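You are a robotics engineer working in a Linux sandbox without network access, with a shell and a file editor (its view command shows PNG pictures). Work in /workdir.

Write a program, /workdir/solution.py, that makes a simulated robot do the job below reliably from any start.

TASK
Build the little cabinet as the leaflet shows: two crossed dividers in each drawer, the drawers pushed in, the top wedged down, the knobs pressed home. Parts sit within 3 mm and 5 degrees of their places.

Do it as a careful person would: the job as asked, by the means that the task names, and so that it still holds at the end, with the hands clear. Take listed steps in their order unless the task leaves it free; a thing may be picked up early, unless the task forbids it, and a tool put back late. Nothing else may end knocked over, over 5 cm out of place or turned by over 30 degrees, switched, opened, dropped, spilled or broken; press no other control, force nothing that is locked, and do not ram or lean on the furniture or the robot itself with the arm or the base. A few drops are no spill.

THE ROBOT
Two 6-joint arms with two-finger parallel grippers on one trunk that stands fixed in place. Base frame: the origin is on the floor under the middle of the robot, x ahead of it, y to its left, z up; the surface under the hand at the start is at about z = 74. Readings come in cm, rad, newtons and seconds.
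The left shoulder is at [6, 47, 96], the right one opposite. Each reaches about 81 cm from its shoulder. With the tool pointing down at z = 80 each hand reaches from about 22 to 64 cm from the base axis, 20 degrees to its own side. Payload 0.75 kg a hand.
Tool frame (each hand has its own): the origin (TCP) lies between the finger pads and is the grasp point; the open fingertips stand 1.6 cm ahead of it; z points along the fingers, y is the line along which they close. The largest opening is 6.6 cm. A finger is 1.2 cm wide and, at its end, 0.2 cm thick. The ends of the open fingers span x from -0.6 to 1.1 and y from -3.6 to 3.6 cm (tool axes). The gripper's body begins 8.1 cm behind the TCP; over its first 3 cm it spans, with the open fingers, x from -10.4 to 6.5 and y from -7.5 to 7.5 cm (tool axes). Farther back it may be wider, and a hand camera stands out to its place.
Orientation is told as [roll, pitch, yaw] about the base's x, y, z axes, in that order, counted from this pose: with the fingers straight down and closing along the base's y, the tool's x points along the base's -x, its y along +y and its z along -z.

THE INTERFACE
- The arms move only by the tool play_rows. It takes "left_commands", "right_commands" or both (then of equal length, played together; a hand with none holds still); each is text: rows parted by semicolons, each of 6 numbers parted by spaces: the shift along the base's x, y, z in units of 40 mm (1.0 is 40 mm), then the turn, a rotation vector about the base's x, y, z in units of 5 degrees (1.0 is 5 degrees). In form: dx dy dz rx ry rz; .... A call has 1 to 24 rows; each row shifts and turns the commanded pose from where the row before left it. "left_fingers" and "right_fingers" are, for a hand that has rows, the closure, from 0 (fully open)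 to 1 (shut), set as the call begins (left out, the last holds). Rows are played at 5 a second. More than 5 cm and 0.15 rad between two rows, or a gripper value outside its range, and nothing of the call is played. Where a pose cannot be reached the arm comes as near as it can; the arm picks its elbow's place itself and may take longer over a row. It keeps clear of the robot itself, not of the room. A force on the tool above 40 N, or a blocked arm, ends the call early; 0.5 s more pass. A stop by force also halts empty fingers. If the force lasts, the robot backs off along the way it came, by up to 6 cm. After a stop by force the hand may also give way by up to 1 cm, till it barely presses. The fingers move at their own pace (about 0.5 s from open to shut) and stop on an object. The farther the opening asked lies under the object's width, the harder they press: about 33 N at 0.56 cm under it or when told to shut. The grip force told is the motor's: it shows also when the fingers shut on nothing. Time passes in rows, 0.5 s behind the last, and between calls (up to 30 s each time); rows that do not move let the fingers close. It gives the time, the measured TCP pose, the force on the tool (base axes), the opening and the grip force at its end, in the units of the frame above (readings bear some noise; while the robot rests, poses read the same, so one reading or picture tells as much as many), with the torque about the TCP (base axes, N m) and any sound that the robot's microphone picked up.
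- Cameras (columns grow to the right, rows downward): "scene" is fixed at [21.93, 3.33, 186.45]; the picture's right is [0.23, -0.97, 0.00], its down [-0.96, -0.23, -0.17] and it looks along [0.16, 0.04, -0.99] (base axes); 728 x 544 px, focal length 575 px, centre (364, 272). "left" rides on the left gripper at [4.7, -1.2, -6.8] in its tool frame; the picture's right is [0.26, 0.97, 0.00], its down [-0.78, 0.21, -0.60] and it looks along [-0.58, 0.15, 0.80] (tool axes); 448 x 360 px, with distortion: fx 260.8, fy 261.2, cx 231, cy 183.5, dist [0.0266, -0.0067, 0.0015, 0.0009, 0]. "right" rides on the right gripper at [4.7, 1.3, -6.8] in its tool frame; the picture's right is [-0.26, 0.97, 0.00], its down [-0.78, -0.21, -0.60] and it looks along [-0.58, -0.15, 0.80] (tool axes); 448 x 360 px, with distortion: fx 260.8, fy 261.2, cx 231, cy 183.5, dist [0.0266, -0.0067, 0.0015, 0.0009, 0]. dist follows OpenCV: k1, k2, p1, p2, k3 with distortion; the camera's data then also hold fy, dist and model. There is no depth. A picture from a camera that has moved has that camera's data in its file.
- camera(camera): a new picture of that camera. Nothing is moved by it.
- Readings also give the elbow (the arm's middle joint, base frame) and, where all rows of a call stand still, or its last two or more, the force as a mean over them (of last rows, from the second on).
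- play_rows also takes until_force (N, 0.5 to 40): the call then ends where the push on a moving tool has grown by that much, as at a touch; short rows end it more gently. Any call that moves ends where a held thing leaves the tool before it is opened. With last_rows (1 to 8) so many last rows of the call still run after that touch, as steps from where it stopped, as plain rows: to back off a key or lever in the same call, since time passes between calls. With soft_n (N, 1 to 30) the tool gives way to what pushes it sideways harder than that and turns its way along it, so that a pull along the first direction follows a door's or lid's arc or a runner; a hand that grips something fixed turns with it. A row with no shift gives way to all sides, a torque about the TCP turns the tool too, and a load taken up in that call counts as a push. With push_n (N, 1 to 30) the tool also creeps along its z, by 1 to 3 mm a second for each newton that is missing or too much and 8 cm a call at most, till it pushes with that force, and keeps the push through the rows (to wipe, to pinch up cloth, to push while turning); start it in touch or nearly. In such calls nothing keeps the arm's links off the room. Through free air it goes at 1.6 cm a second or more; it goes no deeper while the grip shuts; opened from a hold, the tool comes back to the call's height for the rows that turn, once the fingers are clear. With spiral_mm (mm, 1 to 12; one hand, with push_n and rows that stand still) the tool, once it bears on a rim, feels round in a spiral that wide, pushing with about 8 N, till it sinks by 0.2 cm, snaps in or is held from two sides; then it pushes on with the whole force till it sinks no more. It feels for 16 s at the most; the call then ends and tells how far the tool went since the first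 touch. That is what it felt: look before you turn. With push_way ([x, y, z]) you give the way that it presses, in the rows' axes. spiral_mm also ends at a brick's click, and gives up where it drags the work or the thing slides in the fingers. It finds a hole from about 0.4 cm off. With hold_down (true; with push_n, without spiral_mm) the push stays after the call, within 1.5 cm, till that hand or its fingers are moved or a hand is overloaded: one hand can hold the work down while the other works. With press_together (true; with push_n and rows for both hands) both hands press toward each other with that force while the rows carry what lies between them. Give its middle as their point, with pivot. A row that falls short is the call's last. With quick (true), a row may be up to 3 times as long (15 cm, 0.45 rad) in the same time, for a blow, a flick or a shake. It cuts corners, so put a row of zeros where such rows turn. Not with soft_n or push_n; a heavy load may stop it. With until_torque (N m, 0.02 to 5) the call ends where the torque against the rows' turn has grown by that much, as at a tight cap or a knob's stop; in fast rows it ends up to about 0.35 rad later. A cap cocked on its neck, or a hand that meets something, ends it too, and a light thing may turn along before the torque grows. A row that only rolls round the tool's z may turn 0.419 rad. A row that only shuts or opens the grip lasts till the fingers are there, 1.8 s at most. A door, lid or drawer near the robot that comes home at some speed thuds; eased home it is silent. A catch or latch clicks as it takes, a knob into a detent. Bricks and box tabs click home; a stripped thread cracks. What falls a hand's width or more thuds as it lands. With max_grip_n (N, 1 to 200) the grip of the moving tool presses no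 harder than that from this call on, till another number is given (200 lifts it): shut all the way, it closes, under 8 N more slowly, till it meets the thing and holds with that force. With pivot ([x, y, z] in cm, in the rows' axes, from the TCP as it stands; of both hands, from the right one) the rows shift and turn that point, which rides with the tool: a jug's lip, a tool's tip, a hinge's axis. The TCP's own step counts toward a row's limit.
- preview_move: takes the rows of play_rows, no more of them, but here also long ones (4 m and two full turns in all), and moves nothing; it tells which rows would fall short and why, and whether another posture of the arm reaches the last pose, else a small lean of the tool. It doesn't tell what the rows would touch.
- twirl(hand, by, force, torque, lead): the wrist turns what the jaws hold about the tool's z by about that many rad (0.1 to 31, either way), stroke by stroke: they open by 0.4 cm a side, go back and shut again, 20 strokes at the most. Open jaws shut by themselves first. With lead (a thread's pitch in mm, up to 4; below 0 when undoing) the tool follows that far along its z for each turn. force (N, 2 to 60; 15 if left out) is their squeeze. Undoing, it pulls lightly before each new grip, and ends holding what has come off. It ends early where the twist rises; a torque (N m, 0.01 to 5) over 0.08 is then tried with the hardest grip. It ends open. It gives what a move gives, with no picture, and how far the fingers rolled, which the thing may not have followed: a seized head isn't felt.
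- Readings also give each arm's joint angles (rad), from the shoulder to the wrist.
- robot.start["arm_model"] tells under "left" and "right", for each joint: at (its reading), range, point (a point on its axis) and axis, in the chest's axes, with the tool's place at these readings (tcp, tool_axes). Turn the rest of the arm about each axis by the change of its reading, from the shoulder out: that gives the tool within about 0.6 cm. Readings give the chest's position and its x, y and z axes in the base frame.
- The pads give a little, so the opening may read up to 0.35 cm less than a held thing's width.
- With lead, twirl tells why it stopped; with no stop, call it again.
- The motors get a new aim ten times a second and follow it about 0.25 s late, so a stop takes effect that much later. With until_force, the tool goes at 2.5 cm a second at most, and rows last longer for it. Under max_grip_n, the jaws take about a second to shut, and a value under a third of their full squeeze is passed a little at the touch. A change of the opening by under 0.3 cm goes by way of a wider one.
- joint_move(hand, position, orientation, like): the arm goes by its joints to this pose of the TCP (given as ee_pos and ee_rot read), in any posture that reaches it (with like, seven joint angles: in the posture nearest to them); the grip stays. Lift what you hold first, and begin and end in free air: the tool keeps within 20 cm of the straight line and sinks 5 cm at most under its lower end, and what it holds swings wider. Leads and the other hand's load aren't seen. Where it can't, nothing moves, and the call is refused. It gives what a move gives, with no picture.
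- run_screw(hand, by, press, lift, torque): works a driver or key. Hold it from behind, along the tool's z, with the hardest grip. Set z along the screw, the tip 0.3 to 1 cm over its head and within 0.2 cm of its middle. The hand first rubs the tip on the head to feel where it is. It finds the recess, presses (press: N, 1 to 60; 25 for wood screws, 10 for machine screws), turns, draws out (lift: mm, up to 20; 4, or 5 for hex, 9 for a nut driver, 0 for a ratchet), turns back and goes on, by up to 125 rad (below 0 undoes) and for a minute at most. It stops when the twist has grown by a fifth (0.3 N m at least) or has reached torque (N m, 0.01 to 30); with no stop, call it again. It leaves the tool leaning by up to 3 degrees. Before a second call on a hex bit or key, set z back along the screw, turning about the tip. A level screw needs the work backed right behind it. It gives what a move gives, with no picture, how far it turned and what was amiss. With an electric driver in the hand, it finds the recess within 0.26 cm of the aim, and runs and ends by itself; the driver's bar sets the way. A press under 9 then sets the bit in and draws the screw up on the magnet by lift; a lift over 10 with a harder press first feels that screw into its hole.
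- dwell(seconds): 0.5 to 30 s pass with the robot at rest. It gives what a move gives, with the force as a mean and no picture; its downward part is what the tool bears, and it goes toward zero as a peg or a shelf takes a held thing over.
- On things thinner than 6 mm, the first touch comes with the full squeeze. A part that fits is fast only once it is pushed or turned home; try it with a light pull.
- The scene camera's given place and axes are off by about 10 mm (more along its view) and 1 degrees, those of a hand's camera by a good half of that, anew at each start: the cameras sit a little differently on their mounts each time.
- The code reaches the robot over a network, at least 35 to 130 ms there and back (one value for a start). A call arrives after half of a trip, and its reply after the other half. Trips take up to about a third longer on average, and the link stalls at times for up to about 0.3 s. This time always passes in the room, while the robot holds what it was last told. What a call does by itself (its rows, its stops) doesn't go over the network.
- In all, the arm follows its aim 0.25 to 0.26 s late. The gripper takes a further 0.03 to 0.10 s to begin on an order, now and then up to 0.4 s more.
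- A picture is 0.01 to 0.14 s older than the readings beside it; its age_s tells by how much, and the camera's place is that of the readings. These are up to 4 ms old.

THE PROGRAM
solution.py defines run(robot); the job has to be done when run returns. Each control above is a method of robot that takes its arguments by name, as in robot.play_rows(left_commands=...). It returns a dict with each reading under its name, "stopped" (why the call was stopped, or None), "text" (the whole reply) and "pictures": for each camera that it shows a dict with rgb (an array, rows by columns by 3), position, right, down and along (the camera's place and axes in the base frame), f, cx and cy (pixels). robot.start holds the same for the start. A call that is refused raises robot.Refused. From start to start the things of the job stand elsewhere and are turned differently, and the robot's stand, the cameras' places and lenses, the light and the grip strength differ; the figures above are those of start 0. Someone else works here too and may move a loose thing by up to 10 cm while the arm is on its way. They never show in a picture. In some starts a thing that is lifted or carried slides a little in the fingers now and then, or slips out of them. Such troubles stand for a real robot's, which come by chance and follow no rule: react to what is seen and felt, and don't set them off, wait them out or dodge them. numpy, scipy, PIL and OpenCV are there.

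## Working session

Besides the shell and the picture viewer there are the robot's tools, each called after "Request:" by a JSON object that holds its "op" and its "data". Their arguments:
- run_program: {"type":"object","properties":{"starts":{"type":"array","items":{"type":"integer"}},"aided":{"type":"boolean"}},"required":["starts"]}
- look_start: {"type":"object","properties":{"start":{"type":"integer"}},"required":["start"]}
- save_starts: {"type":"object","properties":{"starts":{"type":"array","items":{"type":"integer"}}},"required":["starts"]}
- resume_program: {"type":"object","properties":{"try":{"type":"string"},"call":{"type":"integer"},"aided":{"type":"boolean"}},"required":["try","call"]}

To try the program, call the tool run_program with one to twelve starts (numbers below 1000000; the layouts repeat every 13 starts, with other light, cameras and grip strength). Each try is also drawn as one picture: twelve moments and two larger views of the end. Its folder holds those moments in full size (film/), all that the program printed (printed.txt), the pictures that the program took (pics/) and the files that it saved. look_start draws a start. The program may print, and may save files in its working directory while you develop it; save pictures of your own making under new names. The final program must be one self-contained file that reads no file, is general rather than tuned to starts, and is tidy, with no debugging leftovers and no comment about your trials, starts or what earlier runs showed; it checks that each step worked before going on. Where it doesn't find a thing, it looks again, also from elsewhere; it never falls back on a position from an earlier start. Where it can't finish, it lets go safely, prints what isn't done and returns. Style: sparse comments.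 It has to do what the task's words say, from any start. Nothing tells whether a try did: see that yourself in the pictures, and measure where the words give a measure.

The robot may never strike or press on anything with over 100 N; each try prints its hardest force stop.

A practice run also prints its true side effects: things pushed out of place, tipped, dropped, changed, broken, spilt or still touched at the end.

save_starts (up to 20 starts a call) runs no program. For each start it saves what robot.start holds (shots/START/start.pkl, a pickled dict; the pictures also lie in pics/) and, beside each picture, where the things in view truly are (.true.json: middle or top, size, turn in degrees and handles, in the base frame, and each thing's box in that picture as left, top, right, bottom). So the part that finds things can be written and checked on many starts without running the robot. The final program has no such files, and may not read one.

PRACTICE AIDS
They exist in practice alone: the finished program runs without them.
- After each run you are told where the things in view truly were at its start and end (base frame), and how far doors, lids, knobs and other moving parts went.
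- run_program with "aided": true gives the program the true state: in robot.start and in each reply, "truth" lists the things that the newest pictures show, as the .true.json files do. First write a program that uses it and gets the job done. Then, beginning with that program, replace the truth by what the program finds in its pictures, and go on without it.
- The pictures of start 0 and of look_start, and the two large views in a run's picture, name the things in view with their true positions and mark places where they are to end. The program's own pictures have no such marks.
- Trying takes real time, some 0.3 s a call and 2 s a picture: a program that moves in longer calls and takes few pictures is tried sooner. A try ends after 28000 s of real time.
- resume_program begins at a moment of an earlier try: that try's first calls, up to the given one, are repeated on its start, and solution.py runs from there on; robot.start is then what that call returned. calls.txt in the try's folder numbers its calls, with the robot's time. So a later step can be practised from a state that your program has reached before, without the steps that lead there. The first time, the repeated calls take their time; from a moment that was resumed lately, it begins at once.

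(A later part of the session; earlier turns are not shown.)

```bash
cd /workdir && cat src/k_hands.py
```

```text
class Hands(Planner):
    """Takes parts, feels them into their seats and lets them go."""

    def unsure(self, thing, shift, turn):
        """Allows that the thing has moved, in the ways that are open to it."""
        if self.holder(thing):
            tip = inv(thing.local) @ pose(FINGER_TIP - EZ)
            covariance = spread_about(tip, (shift, 0.1 * shift, shift), (0.2 * turn, turn, 0.2 * turn))
        elif thing.parent is None:
            covariance = lying(thing.T, shift, turn)
        else:
            covariance = spread(min(0.5 * shift, 0.3), min(0.5 * turn, 0.06))
        self.belief.loosen(thing, covariance)

    def confirm(self, things, *arms):
        """Looks, and widens the search till those of the things that should be in view are found, with what bears them."""
        bases = {thing.root: middle_of(thing.root) for thing in things if thing.root in self.things}
        matches, views = self.look(*arms), self.views
        if any(thing in bases for thing in self.astray(matches, 0.52)):
            self.check_scene()
            matches, self.views = self.learn(views), views
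        for widening in ((0.4, 0.08), (1.2, 0.25), None):
            lost = ([thing for thing in bases if matches.get(thing, 1) < 0.52]
                    or [thing for thing in things if matches.get(thing, 1) < 0.5])
            if not lost:
                break
            if widening is None:
                raise Trouble(f"the {lost[0].name} is not where it was")
            for thing in lost:
                self.unsure(thing, *widening)
            matches = self.learn(views)
        for thing, place in bases.items():
            if norm(middle_of(thing) - place) > 1.5:
                raise Trouble(f"the {thing.name} has been moved")

    def inspect(self, thing):
        """Looks at a mounted thing with either free hand; a small part that is not there is taken for lost."""
        point, matches = middle_of(thing), []
        for arm in sorted(self.arms, key=lambda arm: norm(point - SHOULDER[arm.side])):
            if max(matches, default=0) < 0.55 and not arm.held and self.observe(arm, [thing], point):
                self.unsure(thing, 0.4, 0.04)
                self.confirm([thing.root], arm)
                matches.append(self.learn(self.views).get(thing, 1))
        if max(matches, default=1) < 0.55:
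            if thing.shape in RESTS and thing not in self.fast:
                self.things.remove(thing)
            raise Trouble(f"the {thing.name} is not in its place")

    def holds(self, arm):
        return -0.45 < arm.gap - arm.plan.grip.width < 0.3

    def check_hold(self, arm):
        if not self.holds(arm):
            raise Trouble(f"the {arm.held.name} is not held")

    def find_in_hand(self, arm):
        """Looks at the held thing, which may have slid in the fingers; tells how far it is from the planned grip."""
        self.check_hold(arm)
        thing, start = arm.held, arm.held.local
        self.views = [self.view(arm)]

        def tried(local, shift, turn, odds):
            thing.local = local
            prior = spread_about(inv(local) @ pose(FINGER_TIP), (shift, 0.04, shift), (0.015, turn, 0.015))
            fit = Fit(self.views, [thing], self.things, [thing], prior, 4).search(1, 500)
            return fit.score * odds, fit.overall(), thing.local, prior
        results, down = [tried(start, 0.1, 0.012, 1.0)], arm.tool.T[2, :3] * (-1, 0, -1)
        drops, turns = ((0, 0.6, 1.2, 1.8), (0, -0.17, 0.17, -0.5, 0.5)) if results[0][1] < 0.75 else ((0,), (0,))
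        results += [tried(moved(start, drop * down, turn * EY, FINGER_TIP), 0.25, 0.06, 0.65 if drop or turn else 0.78)
                    for drop in drops for turn in turns]
        _, match, local, prior = max(results, key=lambda result: result[0])
        thing.local = local if match > 0.5 else start
        if match <= 0.5:
            raise Trouble(f"the {thing.name} is not to be seen in the hand")
        self.belief.loosen(thing, prior / 4)
        self.learn(self.views)
        off = thing.local @ arm.plan.grip.T
        return max(norm(apply(off, FINGER_TIP) - FINGER_TIP), 4 * norm(rotvec(off[:3, :3])))

    def grasp(self, thing, plan):
        arm, grip = plan.arm, plan.grip

        def target():
            return thing.T @ plan.like @ grip.T
        self.travel(arm, arm.solve(backed(target(), STAND_OFF)), grip.opening, not self.holder(thing))
        for _ in range(3):
            self.unsure(thing, 0.06, 0.01)
            self.confirm([thing], arm)
            if norm(backed(target(), STAND_OFF)[:3, 3] - arm.tool.place) < 0.8:
                break
            self.slide(arm, backed(target(), STAND_OFF))
        self.follow(arm, self.line(arm, backed(target(), STAND_OFF), backed(target(), 1), 1.0)
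                    + self.line(arm, backed(target(), 1), target(), 0.5))
        self.settle(arm, target(), 0.13)
        self.rest(arm, 0, 3)
        arm.plan = plan
        if not self.holds(arm):
            self.let_go(arm)
            raise Trouble(f"the fingers missed the {thing.name}")
        slip = inv(arm.tool.T) @ target() @ pose(FINGER_TIP)
        thing.put(arm.tool.T @ pose(slip[:3, 3] * (1, 0, 1), rot(EY * rotvec(slip[:3, :3])[1]))
                  @ inv(grip.T @ pose(FINGER_TIP)), arm.tool)
        self.belief.reset(thing, spread_about(grip.T @ pose(FINGER_TIP), (0.1, 0.05, 0.1), (0.015, 0.02, 0.015)))
        arm.held = thing

    def pick(self, thing, plan):
        """Takes the thing and lifts it clear; if it slides in the fingers or out of them, takes it anew."""
        arm, parent = plan.arm, thing.parent
        for tries_left in (3, 2, 1, 0):
            self.grasp(thing, plan)
            start, arm.load = thing.T, KINDS[thing.shape].mass
            arm.home = Seat(start) if parent is None else Seat(inv(parent.T) @ start, parent, RACK_DEPTH, [thing.shape.low * EZ])
            self.slide(arm, moved(arm.tool.T, LIFT * EZ), 0.6)
            if self.holds(arm) or not tries_left:
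                if self.find_in_hand(arm) < 0.6 or not tries_left:
                    return
                self.slide(arm, moved(self.carrying(arm, start), 0.1 * EZ), 0.4)
            self.release(arm, parent, start)
            plan.like = np.eye(4)
            self.belief.reset(thing, spread((0.2, 0.2, 0.05), (0.02, 0.02, 0.05)))

    def let_go(self, arm):
        arm.held, arm.load = None, 0.0
        self.rest(arm, arm.plan.grip.parting, 1)
        self.slide(arm, backed(arm.tool.T, 4), 0.8)

    def release(self, arm, parent, T):
        arm.load = 0.0
        self.rest(arm, rows=1)
        arm.held.put(T, parent)
        self.let_go(arm)

    def carrying(self, arm, T):
        """The tool's pose that brings the held thing to a pose."""
        return T @ inv(arm.held.local)

    def lag(self, arm, seat):
        """How far the held thing's hindmost leading point is short of its seat, and how far the thing is beside its way."""
        off = apply(inv(seat.T) @ arm.held.T, seat.leads) - seat.leads
        along = off @ seat.own_way
        return -along.min(), off.mean(0) - along.mean() * seat.own_way

    def approach(self, arm, seat):
        """Carries the held thing to just before its seat and lines it up by sight; tells which hands see it."""
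        self.travel(arm, arm.solve(self.carrying(arm, seat.short_by(seat.depth + HOVER, seat.entry))))
        self.unsure(seat.root, 0.05, 0.005)
        self.find_in_hand(arm)
        self.slide(arm, self.carrying(arm, seat.short_by(seat.depth + 1, seat.entry)), 0.6)
        self.confirm([arm.held, seat.parent], arm)
        point = apply(seat.short_by(seat.depth), seat.lead)
        own = unit(point - arm.camera.place)
        if not self.observe(self.other(arm), [arm.held, seat.parent], point, liking=lambda along: -2 * abs(along @ own)):
            return [arm]
        self.confirm([arm.held, seat.parent], self.other(arm))
        return self.arms

    def review(self, arm, seat, eyes):
        """Looks after a touch, which may have turned the held thing in the fingers or shifted the work."""
        self.check_hold(arm)
        self.unsure(arm.held, 0.06, 0.05)
        self.unsure(seat.root, 0.05, 0.005)
        if seat.tight:
            self.belief.loosen(seat.parent, spread(0.01 + 0.1 * seat.own_way, 0.002))
        self.confirm([arm.held, seat.root], *eyes)

    def peck(self, arm, seat, eyes, play=0.07, tries=8):
        """Dips the held thing toward its seat, each time where a hit is likeliest, till it enters."""
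        errors = self.rng.standard_t(3, (300, 3)) * 0.04 * (1 - np.abs(seat.own_way))
        odds, offset = np.ones(len(errors)), np.zeros(3)
        kinship = np.exp(-np.sum((errors[:, None] - errors) ** 2, 2) / (2 * play ** 2))

        def aim(short):
            return self.carrying(arm, seat.short_by(short, seat.entry + offset))
        for _ in range(tries):
            self.slide(arm, aim(seat.depth + 0.4), 0.5)
            self.settle(arm, aim(seat.depth + 0.4), 0.09, apply(arm.held.local, seat.lead), 2)
            self.follow(arm, self.line(arm, aim(seat.depth + 0.4), aim(seat.depth - 0.65), 0.35))
            if seat.tight:
                self.follow(arm, [arm.joints(aim(seat.depth - 0.3))] * 4, force=4 * seat.way)
            self.review(arm, seat, eyes)
            short, beside = self.lag(arm, seat)
            if short < seat.depth - (0.18 if seat.tight else 0.33) and norm(beside - seat.entry) < 0.35:
                return
            odds *= 1 - 0.6 * np.all(np.abs(beside - seat.entry - errors) < play, 1)
            offset = errors[np.argmax(kinship @ odds)]
            self.slide(arm, moved(arm.tool.T, -0.6 * seat.way), 0.5)
        raise Trouble(f"the {arm.held.name} does not enter")

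    def drive(self, arm, seat, eyes, short=0.0, force=3.0):
        """Pushes the entered thing on along its way in stages, and rocks it where it sticks."""
        left, beside = self.lag(arm, seat)
        offset, stage, stalls = beside.clip(-0.1, 0.1) * (seat.entry == 0) + 0.5 * seat.entry, 0.9, 0

        def aim(distance):
            return self.carrying(arm, seat.short_by(max(distance, short - 0.15), offset))
        while left > short + (0.25 if stalls > 2 else 0.12):
            if stalls > 4 or left > seat.depth - 0.15:
                raise Trouble(f"the {arm.held.name} sticks")
            if stalls:
                point = apply(arm.held.T, seat.lead)
                self.follow(arm, [arm.joints(moved(aim(left - 0.15 * k), self.rng.normal(0, 0.08, 3),
                                                   self.rng.normal(0, 0.01, 3), point)) for k in range(6)],
                            force=seat.way * force * stalls / 2)
            else:
                self.slide(arm, aim(left - stage), 0.5)
            wanted = min(left - short, 0.75 if stalls else stage)
            self.check_hold(arm)
            if stage < 1 or -arm.force @ seat.way > 7 or left - self.lag(arm, seat)[0] < wanted - 0.3:
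                self.review(arm, seat, eyes)
            before, left = left, self.lag(arm, seat)[0]
            stalls = 0 if before - left > max(0.6 * wanted, 0.2) else stalls + 1
            stage = 0.9 if stalls else 1.8

    def face(self, thing, way, plan, make_room=True):
        """Brings the shut fingers to just before the thing."""
        self.travel(plan.arm, plan.arm.solve(thing.T @ pose(-1.5 * way) @ plan.grip.T), 0, make_room)
        self.confirm([thing], plan.arm)

    def touch(self, thing, way, plan):
        """Lays the shut fingers against the thing."""
        near = thing.T @ pose(-0.5 * way) @ plan.grip.T
        self.slide(plan.arm, near, 0.5)
        self.settle(plan.arm, near, 0.12)
        self.slide(plan.arm, thing.T @ pose(0.1 * way) @ plan.grip.T, 0.3)

    def withdraw(self, arm, way):
        """Stops pressing and backs off."""
        self.follow(arm, [arm.q] * 3 + self.line(arm, arm.tool.T, moved(arm.tool.T, -3 * way), 0.8))

    def note_push(self, thing, seat, point, plan):
        """Takes the thing to be where the pushing fingers are."""
        left = (point - apply(inv(seat.T) @ plan.arm.tool.T @ inv(plan.grip.T), point)) @ seat.own_way
        thing.put(seat.short_by(max(left, 0)), seat.parent)
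        self.belief.reset(thing, spread(0.05 + 0.15 * np.abs(seat.own_way), 0.01))
        self.unsure(seat.root, 0.15, 0.01)

    def push(self, thing, seat, point, force=3.0):
        """Pushes a loose thing home with the shut fingers."""
        plan = self.plan_push(thing, seat, point, self.arms, force * seat.way)
        if plan is None:
            raise Trouble(f"no hand reaches the {thing.name} to push it")
        arm = plan.arm
        self.face(thing, seat.own_way, plan)
        self.touch(thing, seat.own_way, plan)
        try:
            home = seat.short_by(-0.2) @ plan.grip.T
            self.slide(arm, home, 0.4, force=seat.way * force / 2)
            self.follow(arm, [arm.joints(home)] * 4, force=seat.way * force)
            self.note_push(thing, seat, point, plan)
        finally:
            self.withdraw(arm, seat.way)
        self.confirm([thing], arm)

    def insert(self, arm, seat, short=0.0):
        """Brings the held thing into a seat and lets it go."""
        thing, eyes = arm.held, self.approach(arm, seat)
        try:
            self.peck(arm, seat, eyes)
            self.drive(arm, seat, eyes, short)
        except Trouble:
            if self.holds(arm):
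                self.slide(arm, moved(arm.tool.T, (self.lag(arm, seat)[0] - seat.depth - 1) * seat.way), 0.5)
            raise
        self.release(arm, seat.parent, seat.short_by(short * (seat.way[2] > -0.5)))
        self.belief.reset(thing, spread_about(pose(seat.lead), 0.12, 0.015))
        self.confirm([thing], arm)

    def lay_down(self, arm, T):
        """Sets the held thing on the table."""
        thing, seat = arm.held, Seat(T)
        self.travel(arm, arm.solve(self.carrying(arm, seat.short_by(HOVER))))
        self.find_in_hand(arm)
        self.slide(arm, self.carrying(arm, seat.short_by(0.4)), 0.5)
        self.settle(arm, self.carrying(arm, seat.short_by(0.4)), 0.2)
        self.slide(arm, self.carrying(arm, seat.short_by(-0.2)), 0.25)
        self.release(arm, None, moved(seat.T, (thing.place - seat.place) * (1, 1, 0)))
        self.belief.reset(thing, lying(thing.T, 0.3, 0.05, 0.02, 0.002))
        self.confirm([thing], arm)

    def put_back(self, arm):
        if arm.home and arm.home.parent:
            self.insert(arm, arm.home)
        elif arm.home:
            self.lay_down(arm, arm.home.T)

    def hand_over(self, thing, T, giving, taking):
        self.pick(thing, giving)
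        self.travel(giving.arm, giving.arm.solve(self.carrying(giving.arm, T)))
        self.find_in_hand(giving.arm)
        self.grasp(thing, taking)
        taking.arm.load, taking.arm.home = KINDS[thing.shape].mass, None
        self.let_go(giving.arm)
        self.find_in_hand(taking.arm)

    def holder(self, thing):
        return next((arm for arm in self.arms if arm.held is thing), None)

    def relocate(self, thing, near, onward=lambda: 0.0, avoid=()):
        move = self.plan_move(thing, near, onward, avoid)
        if move:
            self.pick(thing, move[1])
            self.lay_down(move[1].arm, move[0])

    def fetch(self, thing, seat):
        """Takes a part in a grip that suits its seat, by way of another place or of the other hand if it must."""
        placings = self.placings(thing, seat)
        plan = self.plan(thing, placings)
        if (plan is None or plan.cost > AWKWARD) and thing.shape is BACK:
            handover = self.plan_handover(thing, placings)
            if handover and (plan is None or handover[2].cost < plan.cost - 0.5):
                return self.hand_over(thing, *handover)
        if plan is None and thing.parent is None:
            self.relocate(thing, vec(35, 10), lambda: self.cost_of(thing, placings))
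            plan = self.plan(thing, self.placings(thing, seat))
        if plan is None:
            raise Trouble(f"no grip brings the {thing.name} to its place")
        self.pick(thing, plan)

    def mount(self, thing, seat):
        """Takes a part to its seat, from wherever it has got to."""
        if seat.has(thing):
            return self.inspect(thing)
        if not self.holder(thing):
            self.fetch(thing, seat)
        arm = self.holder(thing)
        self.insert(arm, seat, arm.plan.short)

    def lose(self, arm):
        """Notes that the held thing has slipped out."""
        thing, arm.held, arm.load = arm.held, None, 0.0
        if thing.shape in RESTS:
            self.things.remove(thing)
        else:
            thing.put(flat(*middle_of(thing)[:2], 0, yaw_of(thing.T)) @ resting(thing.shape))
            self.belief.reset(thing, lying(thing.T, 1, 0.2, 0.02, 0.002))

    def recover(self, afresh):
        """Gets a clear view after a trouble; to begin afresh, the hands put back what they hold."""
        for arm in self.arms:
            if arm.held and not self.holds(arm):
                self.lose(arm)
            if arm.held and afresh:
                self.put_back(arm)
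        for arm in self.arms:
            if arm.adrift or not arm.held:
                self.park(arm)
        self.anchor()
        if not self.check_scene():
            for arm in self.arms:
                self.park(arm)
            self.check_scene()
        self.things = [thing for thing in self.things if thing.parent or thing.shape not in RESTS]
        self.note_small_parts(self.views[0])

    def attempt(self, step, *arguments):
        """Does a step; after a trouble it looks again and tries anew."""
        for count in range(6):
            try:
                if count:
                    self.recover(count % 2 == 0)
                else:
                    self.check_scene()
                return step(*arguments)
            except Trouble as trouble:
                last = trouble
        raise last
```

```bash
cd /workdir && cat src/a_geom.py src/b_kin.py src/c_shape.py src/d_parts.py
```

```text
import collections
import contextlib
import functools
import itertools
import math

import cv2
import numpy as np
from scipy.sparse.csgraph import dijkstra
from scipy.spatial import ConvexHull

# Lengths are in cm and angles in rad. A pose is a 4 x 4 matrix.

EX, EY, EZ = np.eye(3)
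DEG = math.pi / 180
TOOL_DOWN = np.diag([-1.0, 1.0, -1.0])


def vec(*values):
    return np.array(values, float)


def unit(v):
    return v / np.linalg.norm(v)


def norm(v):
    return float(np.linalg.norm(v))


def wrap(angle, period=2 * math.pi):
    return (angle + period / 2) % period - period / 2


def rot(rotvec):
    return cv2.Rodrigues(np.asarray(rotvec, float).reshape(3, 1))[0]


def skew(v):
    return np.cross(np.eye(3), v)


def rotvec(R):
    w = 0.5 * vec(R[2, 1] - R[1, 2], R[0, 2] - R[2, 0], R[1, 0] - R[0, 1])
    sin, cos = norm(w), 0.5 * (np.trace(R) - 1)
    if sin < 1e-7:
        return w if cos > 0 else cv2.Rodrigues(np.ascontiguousarray(R))[0].ravel()
    return w * math.atan2(sin, cos) / sin


def pose(p=(0, 0, 0), R=None):
    T = np.eye(4)
    T[:3, 3] = p
    if R is not None:
        T[:3, :3] = R
    return T


def flat(x, y, z, yaw=0.0):
    return pose((x, y, z), rot(EZ * yaw))


def inv(T):
    return pose(-T[:3, :3].T @ T[:3, 3], T[:3, :3].T)


def apply(T, points):
    return np.asarray(points, float) @ T[:3, :3].T + T[:3, 3]


def yaw_of(T):
    return math.atan2(T[1, 0], T[0, 0])


def tilt_of(T):
    return math.acos(np.clip(T[2, 2], -1, 1))


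def moved(T, shift=(0, 0, 0), turn=(0, 0, 0), about=None):
    """T turned about a point (its origin if none is given) and shifted, in base axes."""
    R = rot(turn)
    c = T[:3, 3] if about is None else np.asarray(about, float)
    return pose(c + R @ (T[:3, 3] - c) + shift, R @ T[:3, :3])


def backed(T, distance):
    return T @ pose(-distance * EZ)


def between(A, B):
    """Shift and turn, in base axes, that lead from A to B."""
    return B[:3, 3] - A[:3, 3], rotvec(B[:3, :3] @ A[:3, :3].T)


def blend(A, B, share):
    shift, turn = between(A, B)
    return moved(A, shift * share, turn * share)


def from_rpy(rpy):
    return rot(EZ * rpy[2]) @ rot(EY * rpy[1]) @ rot(EX * rpy[0]) @ TOOL_DOWN


def to_rpy(R):
    M = R @ TOOL_DOWN
    return [math.atan2(M[2, 1], M[2, 2]), -math.asin(np.clip(M[2, 0], -1, 1)), math.atan2(M[1, 0], M[0, 0])]


def tool_axes(heading, lean=0.0, roll=0.0):
    """Fingers down, then leant so that they point along the heading, then rolled about themselves."""
    return rot(EZ * heading) @ rot(-EY * lean) @ TOOL_DOWN @ rot(EZ * roll)
UPPER_ARM, UPPER_BEND, FOREARM, HAND_LENGTH = math.hypot(5.955, 30.0), math.atan2(5.955, 30.0), 30.0, 19.98
SHOULDER = {"left": vec(6, 47, 96), "right": vec(6, -47, 96)}
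JOINT_LOW = vec(-1.9, -1.6, 0.52, -2.9, 0.16, -3.0)
JOINT_HIGH = vec(1.9, 1.17, 2.9, 2.9, 2.1, 3.0)


def forward(side, q):
    """Tool pose, and the point and axis of each joint."""
    R0 = rot(EZ * q[0])
    R1 = R0 @ rot(EY * (q[1] + UPPER_BEND))
    R2 = R0 @ rot(EY * (q[1] + q[2]))
    R3 = R2 @ rot(EZ * q[3])
    R4 = R3 @ rot(EY * q[4])
    shoulder = SHOULDER[side]
    elbow = shoulder + R1[:, 2] * UPPER_ARM
    wrist = elbow + R2[:, 2] * FOREARM
    T = pose(wrist + R4[:, 2] * HAND_LENGTH, R4 @ rot(EZ * q[5]))
    return (T, np.array([shoulder, shoulder, elbow, wrist, wrist, wrist]),
            np.array([EZ, R0[:, 1], R0[:, 1], R2[:, 2], R3[:, 1], R4[:, 2]]))


def inverse(side, T):
    """Joint angles, for one pose or for many, with the elbow up and the wrist bent down."""
    x, y, z = np.moveaxis(T[..., :3, 3] - HAND_LENGTH * T[..., :3, 2] - SHOULDER[side], -1, 0)
    bend = np.arccos(np.clip((x * x + y * y + z * z - UPPER_ARM ** 2 - FOREARM ** 2) / (2 * UPPER_ARM * FOREARM), -1, 1))
    q0, q2 = np.arctan2(y, x), bend + UPPER_BEND
    q1 = (np.arctan2(np.hypot(x, y), z) - UPPER_BEND
          - np.arctan2(FOREARM * np.sin(bend), UPPER_ARM + FOREARM * np.cos(bend)))
    c0, s0, c, s = np.cos(q0), np.sin(q0), np.cos(q1 + q2), np.sin(q1 + q2)
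    M = np.stack([c0 * c, s0 * c, -s, -s0, c0, 0 * c, c0 * s, s0 * s, c], -1).reshape(*q0.shape, 3, 3) @ T[..., :3, :3]
    return np.stack([q0, q1, q2, np.arctan2(M[..., 1, 2], M[..., 0, 2]), np.arccos(np.clip(M[..., 2, 2], -1, 1)),
                     np.arctan2(M[..., 2, 1], -M[..., 2, 0])], -1)


def strain(qs):
    """How near a run of postures, or each of many runs, comes to the joints' limits; infinite if it passes them."""
    margins = np.minimum(qs - JOINT_LOW, JOINT_HIGH - qs)
    possible = (margins.min((-2, -1)) > 0) & (np.ptp(qs, axis=-2).max(-1) < 1.5)
    return np.where(possible, np.exp(-np.abs(margins) / 0.12).sum(-1).max(-1), math.inf)


def jacobian(side, q):
    """Rows: shift of the TCP, then turn of the tool."""
    T, points, axes = forward(side, q)
    return np.vstack([np.cross(axes, T[:3, 3] - points).T, axes.T])
def box_corners(xs, ys, zs):
    return np.array(list(itertools.product(xs, ys, zs)), float)


class Shape:
    """A rigid part: the edges that a camera can see, and the convex pieces that it fills."""

    def __init__(self, solids=(), cuts=(), lines=(), pieces=(), bevel=0.0):
        self.edges, self.pieces, self.bevel = list(lines), [np.array(p, float) for p in pieces], bevel
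        if len(solids):
            self._carve(np.array(solids, float).reshape(-1, 3, 2), np.array(cuts, float).reshape(-1, 3, 2))
        self.ends = np.array([e[:2] for e in self.edges], float).reshape(-1, 2, 3)
        self.normals = np.array([e[2:4] for e in self.edges], float).reshape(-1, 2, 3)
        self.convex = np.array([e[4] for e in self.edges], bool)
        self.ends -= bevel * (self.normals.sum(1) * self.convex[:, None])[:, None]
        self.smooth = np.array([len(e) > 5 for e in self.edges], bool)
        faces = [np.unique(np.round(ConvexHull(p).equations, 5), axis=0) for p in self.pieces]
        most = max(len(f) for f in faces)
        self.faces = np.array([np.resize(f, (most, 4)) for f in faces])
        self.corners = np.concatenate(self.pieces)
        self.low, self.high = self.corners.min(0), self.corners.max(0)
        self.middle, self.radius = (self.low + self.high) / 2, norm(self.high - self.low) / 2
        self._skins = {}

    def _carve(self, solids, cuts):
        solids, cuts = np.sort(solids, 2), np.sort(cuts, 2)
        planes = [np.unique(np.round(np.concatenate([solids, cuts])[:, a], 6)) for a in range(3)]
        mid = np.stack(np.meshgrid(*[(p[1:] + p[:-1]) / 2 for p in planes], indexing="ij"), -1)
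        full = np.zeros(mid.shape[:3], bool)
        for boxes, state in ((solids, True), (cuts, False)):
            for box in boxes:
                full[np.all((mid > box[:, 0]) & (mid < box[:, 1]), -1)] = state
        for a, b, c in ((0, 1, 2), (1, 2, 0), (2, 0, 1)):
            grid = np.pad(full.transpose(a, b, c), ((0, 0), (1, 1), (1, 1)))
            for j, k in itertools.product(range(len(planes[b])), range(len(planes[c]))):
                around = [tuple(cells.ravel()) for cells in grid[:, j:j + 2, k:k + 2]]
                first = 0
                for cells, run in itertools.groupby(around):
                    last = first + len(list(run))
                    if sum(cells) in (1, 3):
                        convex = sum(cells) == 1
                        odd = cells.index(convex)
                        ends = np.zeros((2, 3))
                        ends[:, a], ends[:, b], ends[:, c] = planes[a][[first, last]], planes[b][j], planes[c][k]
                        out = 1 if convex else -1
                        self.edges.append((*ends, np.eye(3)[b] * out * (1 - 2 * (odd // 2)),
                                           np.eye(3)[c] * out * (1 - 2 * (odd % 2)), convex))
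                    first = last
        left = full.copy()
        while left.any():
            low = np.argwhere(left)[0]
            high = low + 1
            for a in range(3):
                while high[a] < full.shape[a]:
                    high[a] += 1
                    if not full[tuple(map(slice, low, high))].all():
                        high[a] -= 1
                        break
            left[tuple(map(slice, low, high))] = False
            self.pieces.append(box_corners(*[(planes[a][low[a]], planes[a][high[a]]) for a in range(3)]))

    def samples(self, eye, step):
        """Points and directions along the edges that face the eye, about `step` rad apart as seen from it."""
        facing = np.einsum("eij,ej->ei", self.normals, eye - self.ends[:, 0]) > 0
        shown = np.where(self.convex, facing.any(1), facing.all(1)) & ~(self.smooth & facing.all(1))
        a, b = self.ends[shown, 0], self.ends[shown, 1]
        ra, rb = np.linalg.norm(a - eye, axis=1), np.linalg.norm(b - eye, axis=1)
        angle = np.arccos(np.clip(np.sum((a - eye) * (b - eye), 1) / (ra * rb), -1, 1))
        total = np.floor(np.cumsum(angle / step) + 0.5).astype(int)
        count = np.diff(total, prepend=0)
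        which = np.repeat(np.arange(len(a)), count)
        share = (np.arange(len(which)) - (total - count)[which] + 0.5) / count[which]
        share = share * ra[which] / (share * ra[which] + (1 - share) * rb[which])
        way = (b - a)[which]
        return a[which] + way * share[:, None], way / np.linalg.norm(way, axis=1, keepdims=True)

    def hides(self, eye, points, margin=-0.006):
        """Which points lie behind or within the shape, grown by the margin."""
        ray = points - eye
        length = np.linalg.norm(ray, axis=1)
        ahead = np.clip(ray @ (self.middle - eye) / length, 0, length)
        near = np.linalg.norm(eye + ray * (ahead / length)[:, None] - self.middle, axis=1) < self.radius + 1
        hidden = np.zeros(len(points), bool)
        if near.any():
            outside = (self.faces[..., :3] @ eye + self.faces[..., 3] + self.bevel - margin)[..., None]
            rate = self.faces[..., :3] @ ray[near].T
            cross = -outside / np.where(np.abs(rate) < 1e-9, 1e-9, rate)
            enter = np.where(rate <= -1e-9, cross, -np.inf).max(1)
            leave = np.where(rate > -1e-9, cross, np.inf).min(1)
            hidden[near] = np.any((enter < leave) & (leave > 0) & (enter < 1 - 0.04 / length[near]), 0)
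        return hidden

    def distance(self, points):
        """A lower bound of each point's distance; negative within."""
        return (self.faces[..., :3] @ points.T + self.faces[..., 3:]).max(1).min(0)

    def skin(self, step):
        """Points spread over the surface."""
        if step not in self._skins:
            points = []
            for piece in self.pieces:
                for a, b, c in piece[ConvexHull(piece).simplices]:
                    n = max(1, math.ceil(1.5 * max(norm(a - b), norm(b - c), norm(a - c)) / step))
                    i, j = np.nonzero(np.add.outer(np.arange(n + 1), np.arange(n + 1)) <= n)
                    points.append((np.outer(i, a) + np.outer(j, b) + np.outer(n - i - j, c)) / n)
            points = np.concatenate([self.corners] + points)
            points = points[self.distance(points) > -0.01]
            cells = np.unique(np.round(points / step), axis=0, return_index=True)[1]
            self._skins[step] = np.concatenate([self.corners[ConvexHull(self.corners).vertices], points[cells]])
        return self._skins[step]


def convex_shape(points):
    points = np.array(points, float)
    hull = ConvexHull(points)
    lines = [(*points[np.delete(corners, k)], hull.equations[face, :3], hull.equations[other, :3], True)
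             for face, corners in enumerate(hull.simplices) for k, other in enumerate(hull.neighbors[face])
             if other > face and hull.equations[face, :3] @ hull.equations[other, :3] < 0.9999]
    return Shape(lines=lines, pieces=[points])


def turned_shape(profile, count=20):
    """A body turned about x, seen by its outline, from the (x, radius) corners of its profile as x rises."""
    turns = np.arange(count + 1) * 2 * math.pi / count
    rims, facets = ([vec(0, math.cos(t), math.sin(t)) for t in turns + lag] for lag in (0, math.pi / count))
    steps = np.diff(profile, axis=0)
    slopes = steps / np.linalg.norm(steps, axis=1, keepdims=True)

    def at(i, k):
        return EX * profile[i][0] + rims[k] * profile[i][1]

    def normal(i, k):
        return facets[k % count] * slopes[i][0] - EX * slopes[i][1]
    lines, pieces = [], []
    for i in range(1, len(profile) - 1):
        if slopes[i - 1][0] * slopes[i][1] < slopes[i - 1][1] * slopes[i][0]:
            lines += [(at(i, k), at(i, k + 1), normal(i - 1, k), normal(i, k), True, True) for k in range(count)]
    for i in np.nonzero(steps[:, 0] > 0)[0]:
        lines += [(at(i, k), at(i + 1, k), normal(i, k - 1), normal(i, k), True, True) for k in range(count)]
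        pieces.append([at(j, k) for j in (i, i + 1) for k in range(count)])
    return Shape(lines=lines, pieces=pieces)
# The kit. Every part's axes are those of the finished cabinet: x from front to back, y to the left, z up.

TABLE = 74.0
FOOT_HEIGHT, SIDE_Y, SIDE_HEIGHT, TENON_DEPTH, TENON_TOP = 2.2, 7.2, 13.0, 1.5, 16.6
RUNNER_TOPS = (0.0, 4.6, 9.2)
GROOVE_X = 4.7
TOP_THICKNESS = 1.2
PEG_LENGTH, KNOB_HEIGHT, HOLE_HEIGHT = 1.05, 1.95, 1.9
KNOB_HEAD = -KNOB_HEIGHT * EX
DRAWER_HALF, DRAWER_HEIGHT, DRAWER_FLOOR, CROSSING_X = 4.85, 3.6, 0.55, 0.35


def mirrored(xs, ys, zs):
    return [(xs, ys, zs), (xs, (-ys[1], -ys[0]), zs)]


def peg_hole(middle, u, v, count=16):
    turn = np.arange(count + 1) * 2 * math.pi / count
    rim, out = middle + 0.47 * (np.outer(np.cos(turn), u) + np.outer(np.sin(turn), v)), np.cross(u, v)
    return [(a, b, out, out, True) for a, b in zip(rim, rim[1:])]


def side_shape(sign):
    """The left (+1) or right (-1) side, about the middle of the shoulder that stands on the foot."""
    def inward(a, b):
        return -sign * a, -sign * b
    board = (-0.6, 0.6)
    return Shape([((-5.6, 5.6), board, (0, SIDE_HEIGHT)), ((-3, 3), board, (-TENON_DEPTH, 0)),
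                  ((-2, 2), board, (0, TENON_TOP))]
                 + [((-5.4, 4.3), inward(0.6, 1.3), (z - 0.8, z)) for z in RUNNER_TOPS[1:]],
                 [((4.32, 5.06), inward(0.1, 1), (-1, 14)), ((-0.67, 0.67), (-1, 1), (14.1, 15.38))], bevel=0.012)


def drawer_shape():
    inside = (DRAWER_FLOOR, 4)
    return Shape([((-DRAWER_HALF, DRAWER_HALF), (-6.5, 6.5), (0, DRAWER_HEIGHT))],
                 [((-3.25, 3.95), (-5.6, 5.6), inside), ((-0.02, 0.72), (-5.9, 5.9), inside),
                  ((-3.55, 4.25), (-0.37, 0.37), inside)],
                 lines=peg_hole(vec(-DRAWER_HALF, 0, HOLE_HEIGHT), EZ, EY), bevel=0.012)


def finger_shape(sign):
    """One finger, about the place of its tip when the jaws are shut."""
    def at(x, y, z):
        return vec(x, sign * (y + 0.102 * (1.47 - z) + 0.016 * (x - 0.3)), z)
    inner = vec(0, -sign, -0.05)
    lines = [(at(-0.144, 0, 1.47), at(0.837, 0, 1.47), inner, inner, True),
             (at(-0.144, 0, 1.47), at(-2.253, 0, -4.5), inner, inner, True),
             (at(0.216, 0, -0.312), at(-1.1, 0, -4), inner, inner, True),
             (at(0.216, 0, -0.312), at(0.921, 0, -4), inner, inner, True),
             (at(0.834, 0.178, 1.47), at(1.54, 1.3, -2), EX, EX, True)]
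    tip = [at(x, y, 1.47) for x in (-0.144, 0.837) for y in (0, 0.178)]
    waist = [at(x, y, -2.4) for x in (-1.51, 1.62) for y in (0, 1.42)]
    root = [at(x, y, -7.6) for x in (-3.3, 2.3) for y in (0, 2.3)]
    return Shape(lines=lines, pieces=[tip + waist, waist + root])


FOOT = Shape([((-6.1, 6.1), (-9.8, 9.8), (-FOOT_HEIGHT, 0))], mirrored((-3.07, 3.07), (6.53, 7.87), (-1.7, 1)))
SIDES = {sign: side_shape(sign) for sign in (1, -1)}
BACK = Shape([((-0.3, 0.3), (-7, 7), (0, 12.9))], bevel=0.015)
TOP = Shape([((-6.1, 6.1), (-9.8, 9.8), (0, TOP_THICKNESS)), ((-0.8, 0.8), (-3.6, 3.6), (0, 4))],
            mirrored((-2.09, 2.09), (6.52, 7.88), (-1, 2)) + [((-1, 1), (-2.4, 2.4), (TOP_THICKNESS, 2.8))])
DRAWER = drawer_shape()
LONG_DIVIDER = Shape([((-0.3, 0.3), (-5.83, 5.83), (0, 3))], [((-1, 1), (-0.37, 0.37), (1.45, 4))], bevel=0.018)
SHORT_DIVIDER = Shape([((-0.3, 0.3), (-3.83, 3.83), (0, 3))], [((-1, 1), (-0.37, 0.37), (-1, 1.55))], bevel=0.018)
PANEL_RACK = Shape([((-8, 8), (-8, 8), (0, 2.2))])
DIVIDER_RACK = Shape([((-13, 13), (-6.75, 6.75), (0, 1.6))])
KNOB_BLOCK = Shape([((-6.5, 6.5), (-2, 2), (0, 1.6))],
                   lines=[line for x in (-4.5, 0, 4.5) for line in peg_hole(vec(x, 0, 1.6), EX, EY)])
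WEDGE = convex_shape([(x, y, z) for x, z in ((-2.3, 0), (-2.3, 1.29), (2.17, 0.85), (2.3, 0.72), (2.3, 0))
                      for y in (-0.6, 0.6)])
KNOB = turned_shape([(-KNOB_HEIGHT, 0), (-1.88, 0.6), (-1.68, 1.08), (-0.85, 1.1), (-0.55, 0.62), (-0.3, 0.62), (-0.12, 0.72),
                     (0, 0.72), (0, 0.385), (0.93, 0.385), (PEG_LENGTH, 0.28), (PEG_LENGTH, 0)])
FINGERS = {sign: finger_shape(sign) for sign in (1, -1)}
PALM = Shape(pieces=[box_corners((-3.3, 1.9), (-7.5, 7.5), (-10.5, -7.6)), box_corners((-3.6, 1.6), (-3, 3), (-22, -10)),
                     box_corners((-10.4, -3), (-2.4, 2.4), (-15.5, -8.1)), box_corners((1.9, 6.5), (-2.6, 2.6), (-10, -6.4))])
LIMB = Shape([((-3, 3), (-3.5, 3.5), (-2, 32))])
STAND = Shape([((-20, 18), (-70, 70), (60, 83.5)), ((-30, -14), (-70, 70), (60, 150))]
              + mirrored((-4, 16.5), (36.5, 57.5), (60, 86)) + mirrored((-1, 13), (40, 54), (60, 100)))


def resting(shape, turn=(0, 0, 0)):
    """The pose in which a shape, so turned, rests on the table with its middle over the origin."""
    R = rot(turn)
    return pose(-(R @ shape.middle) * (1, 1, 0) + EZ * (TABLE - (shape.corners @ R[2]).min()), R)
```

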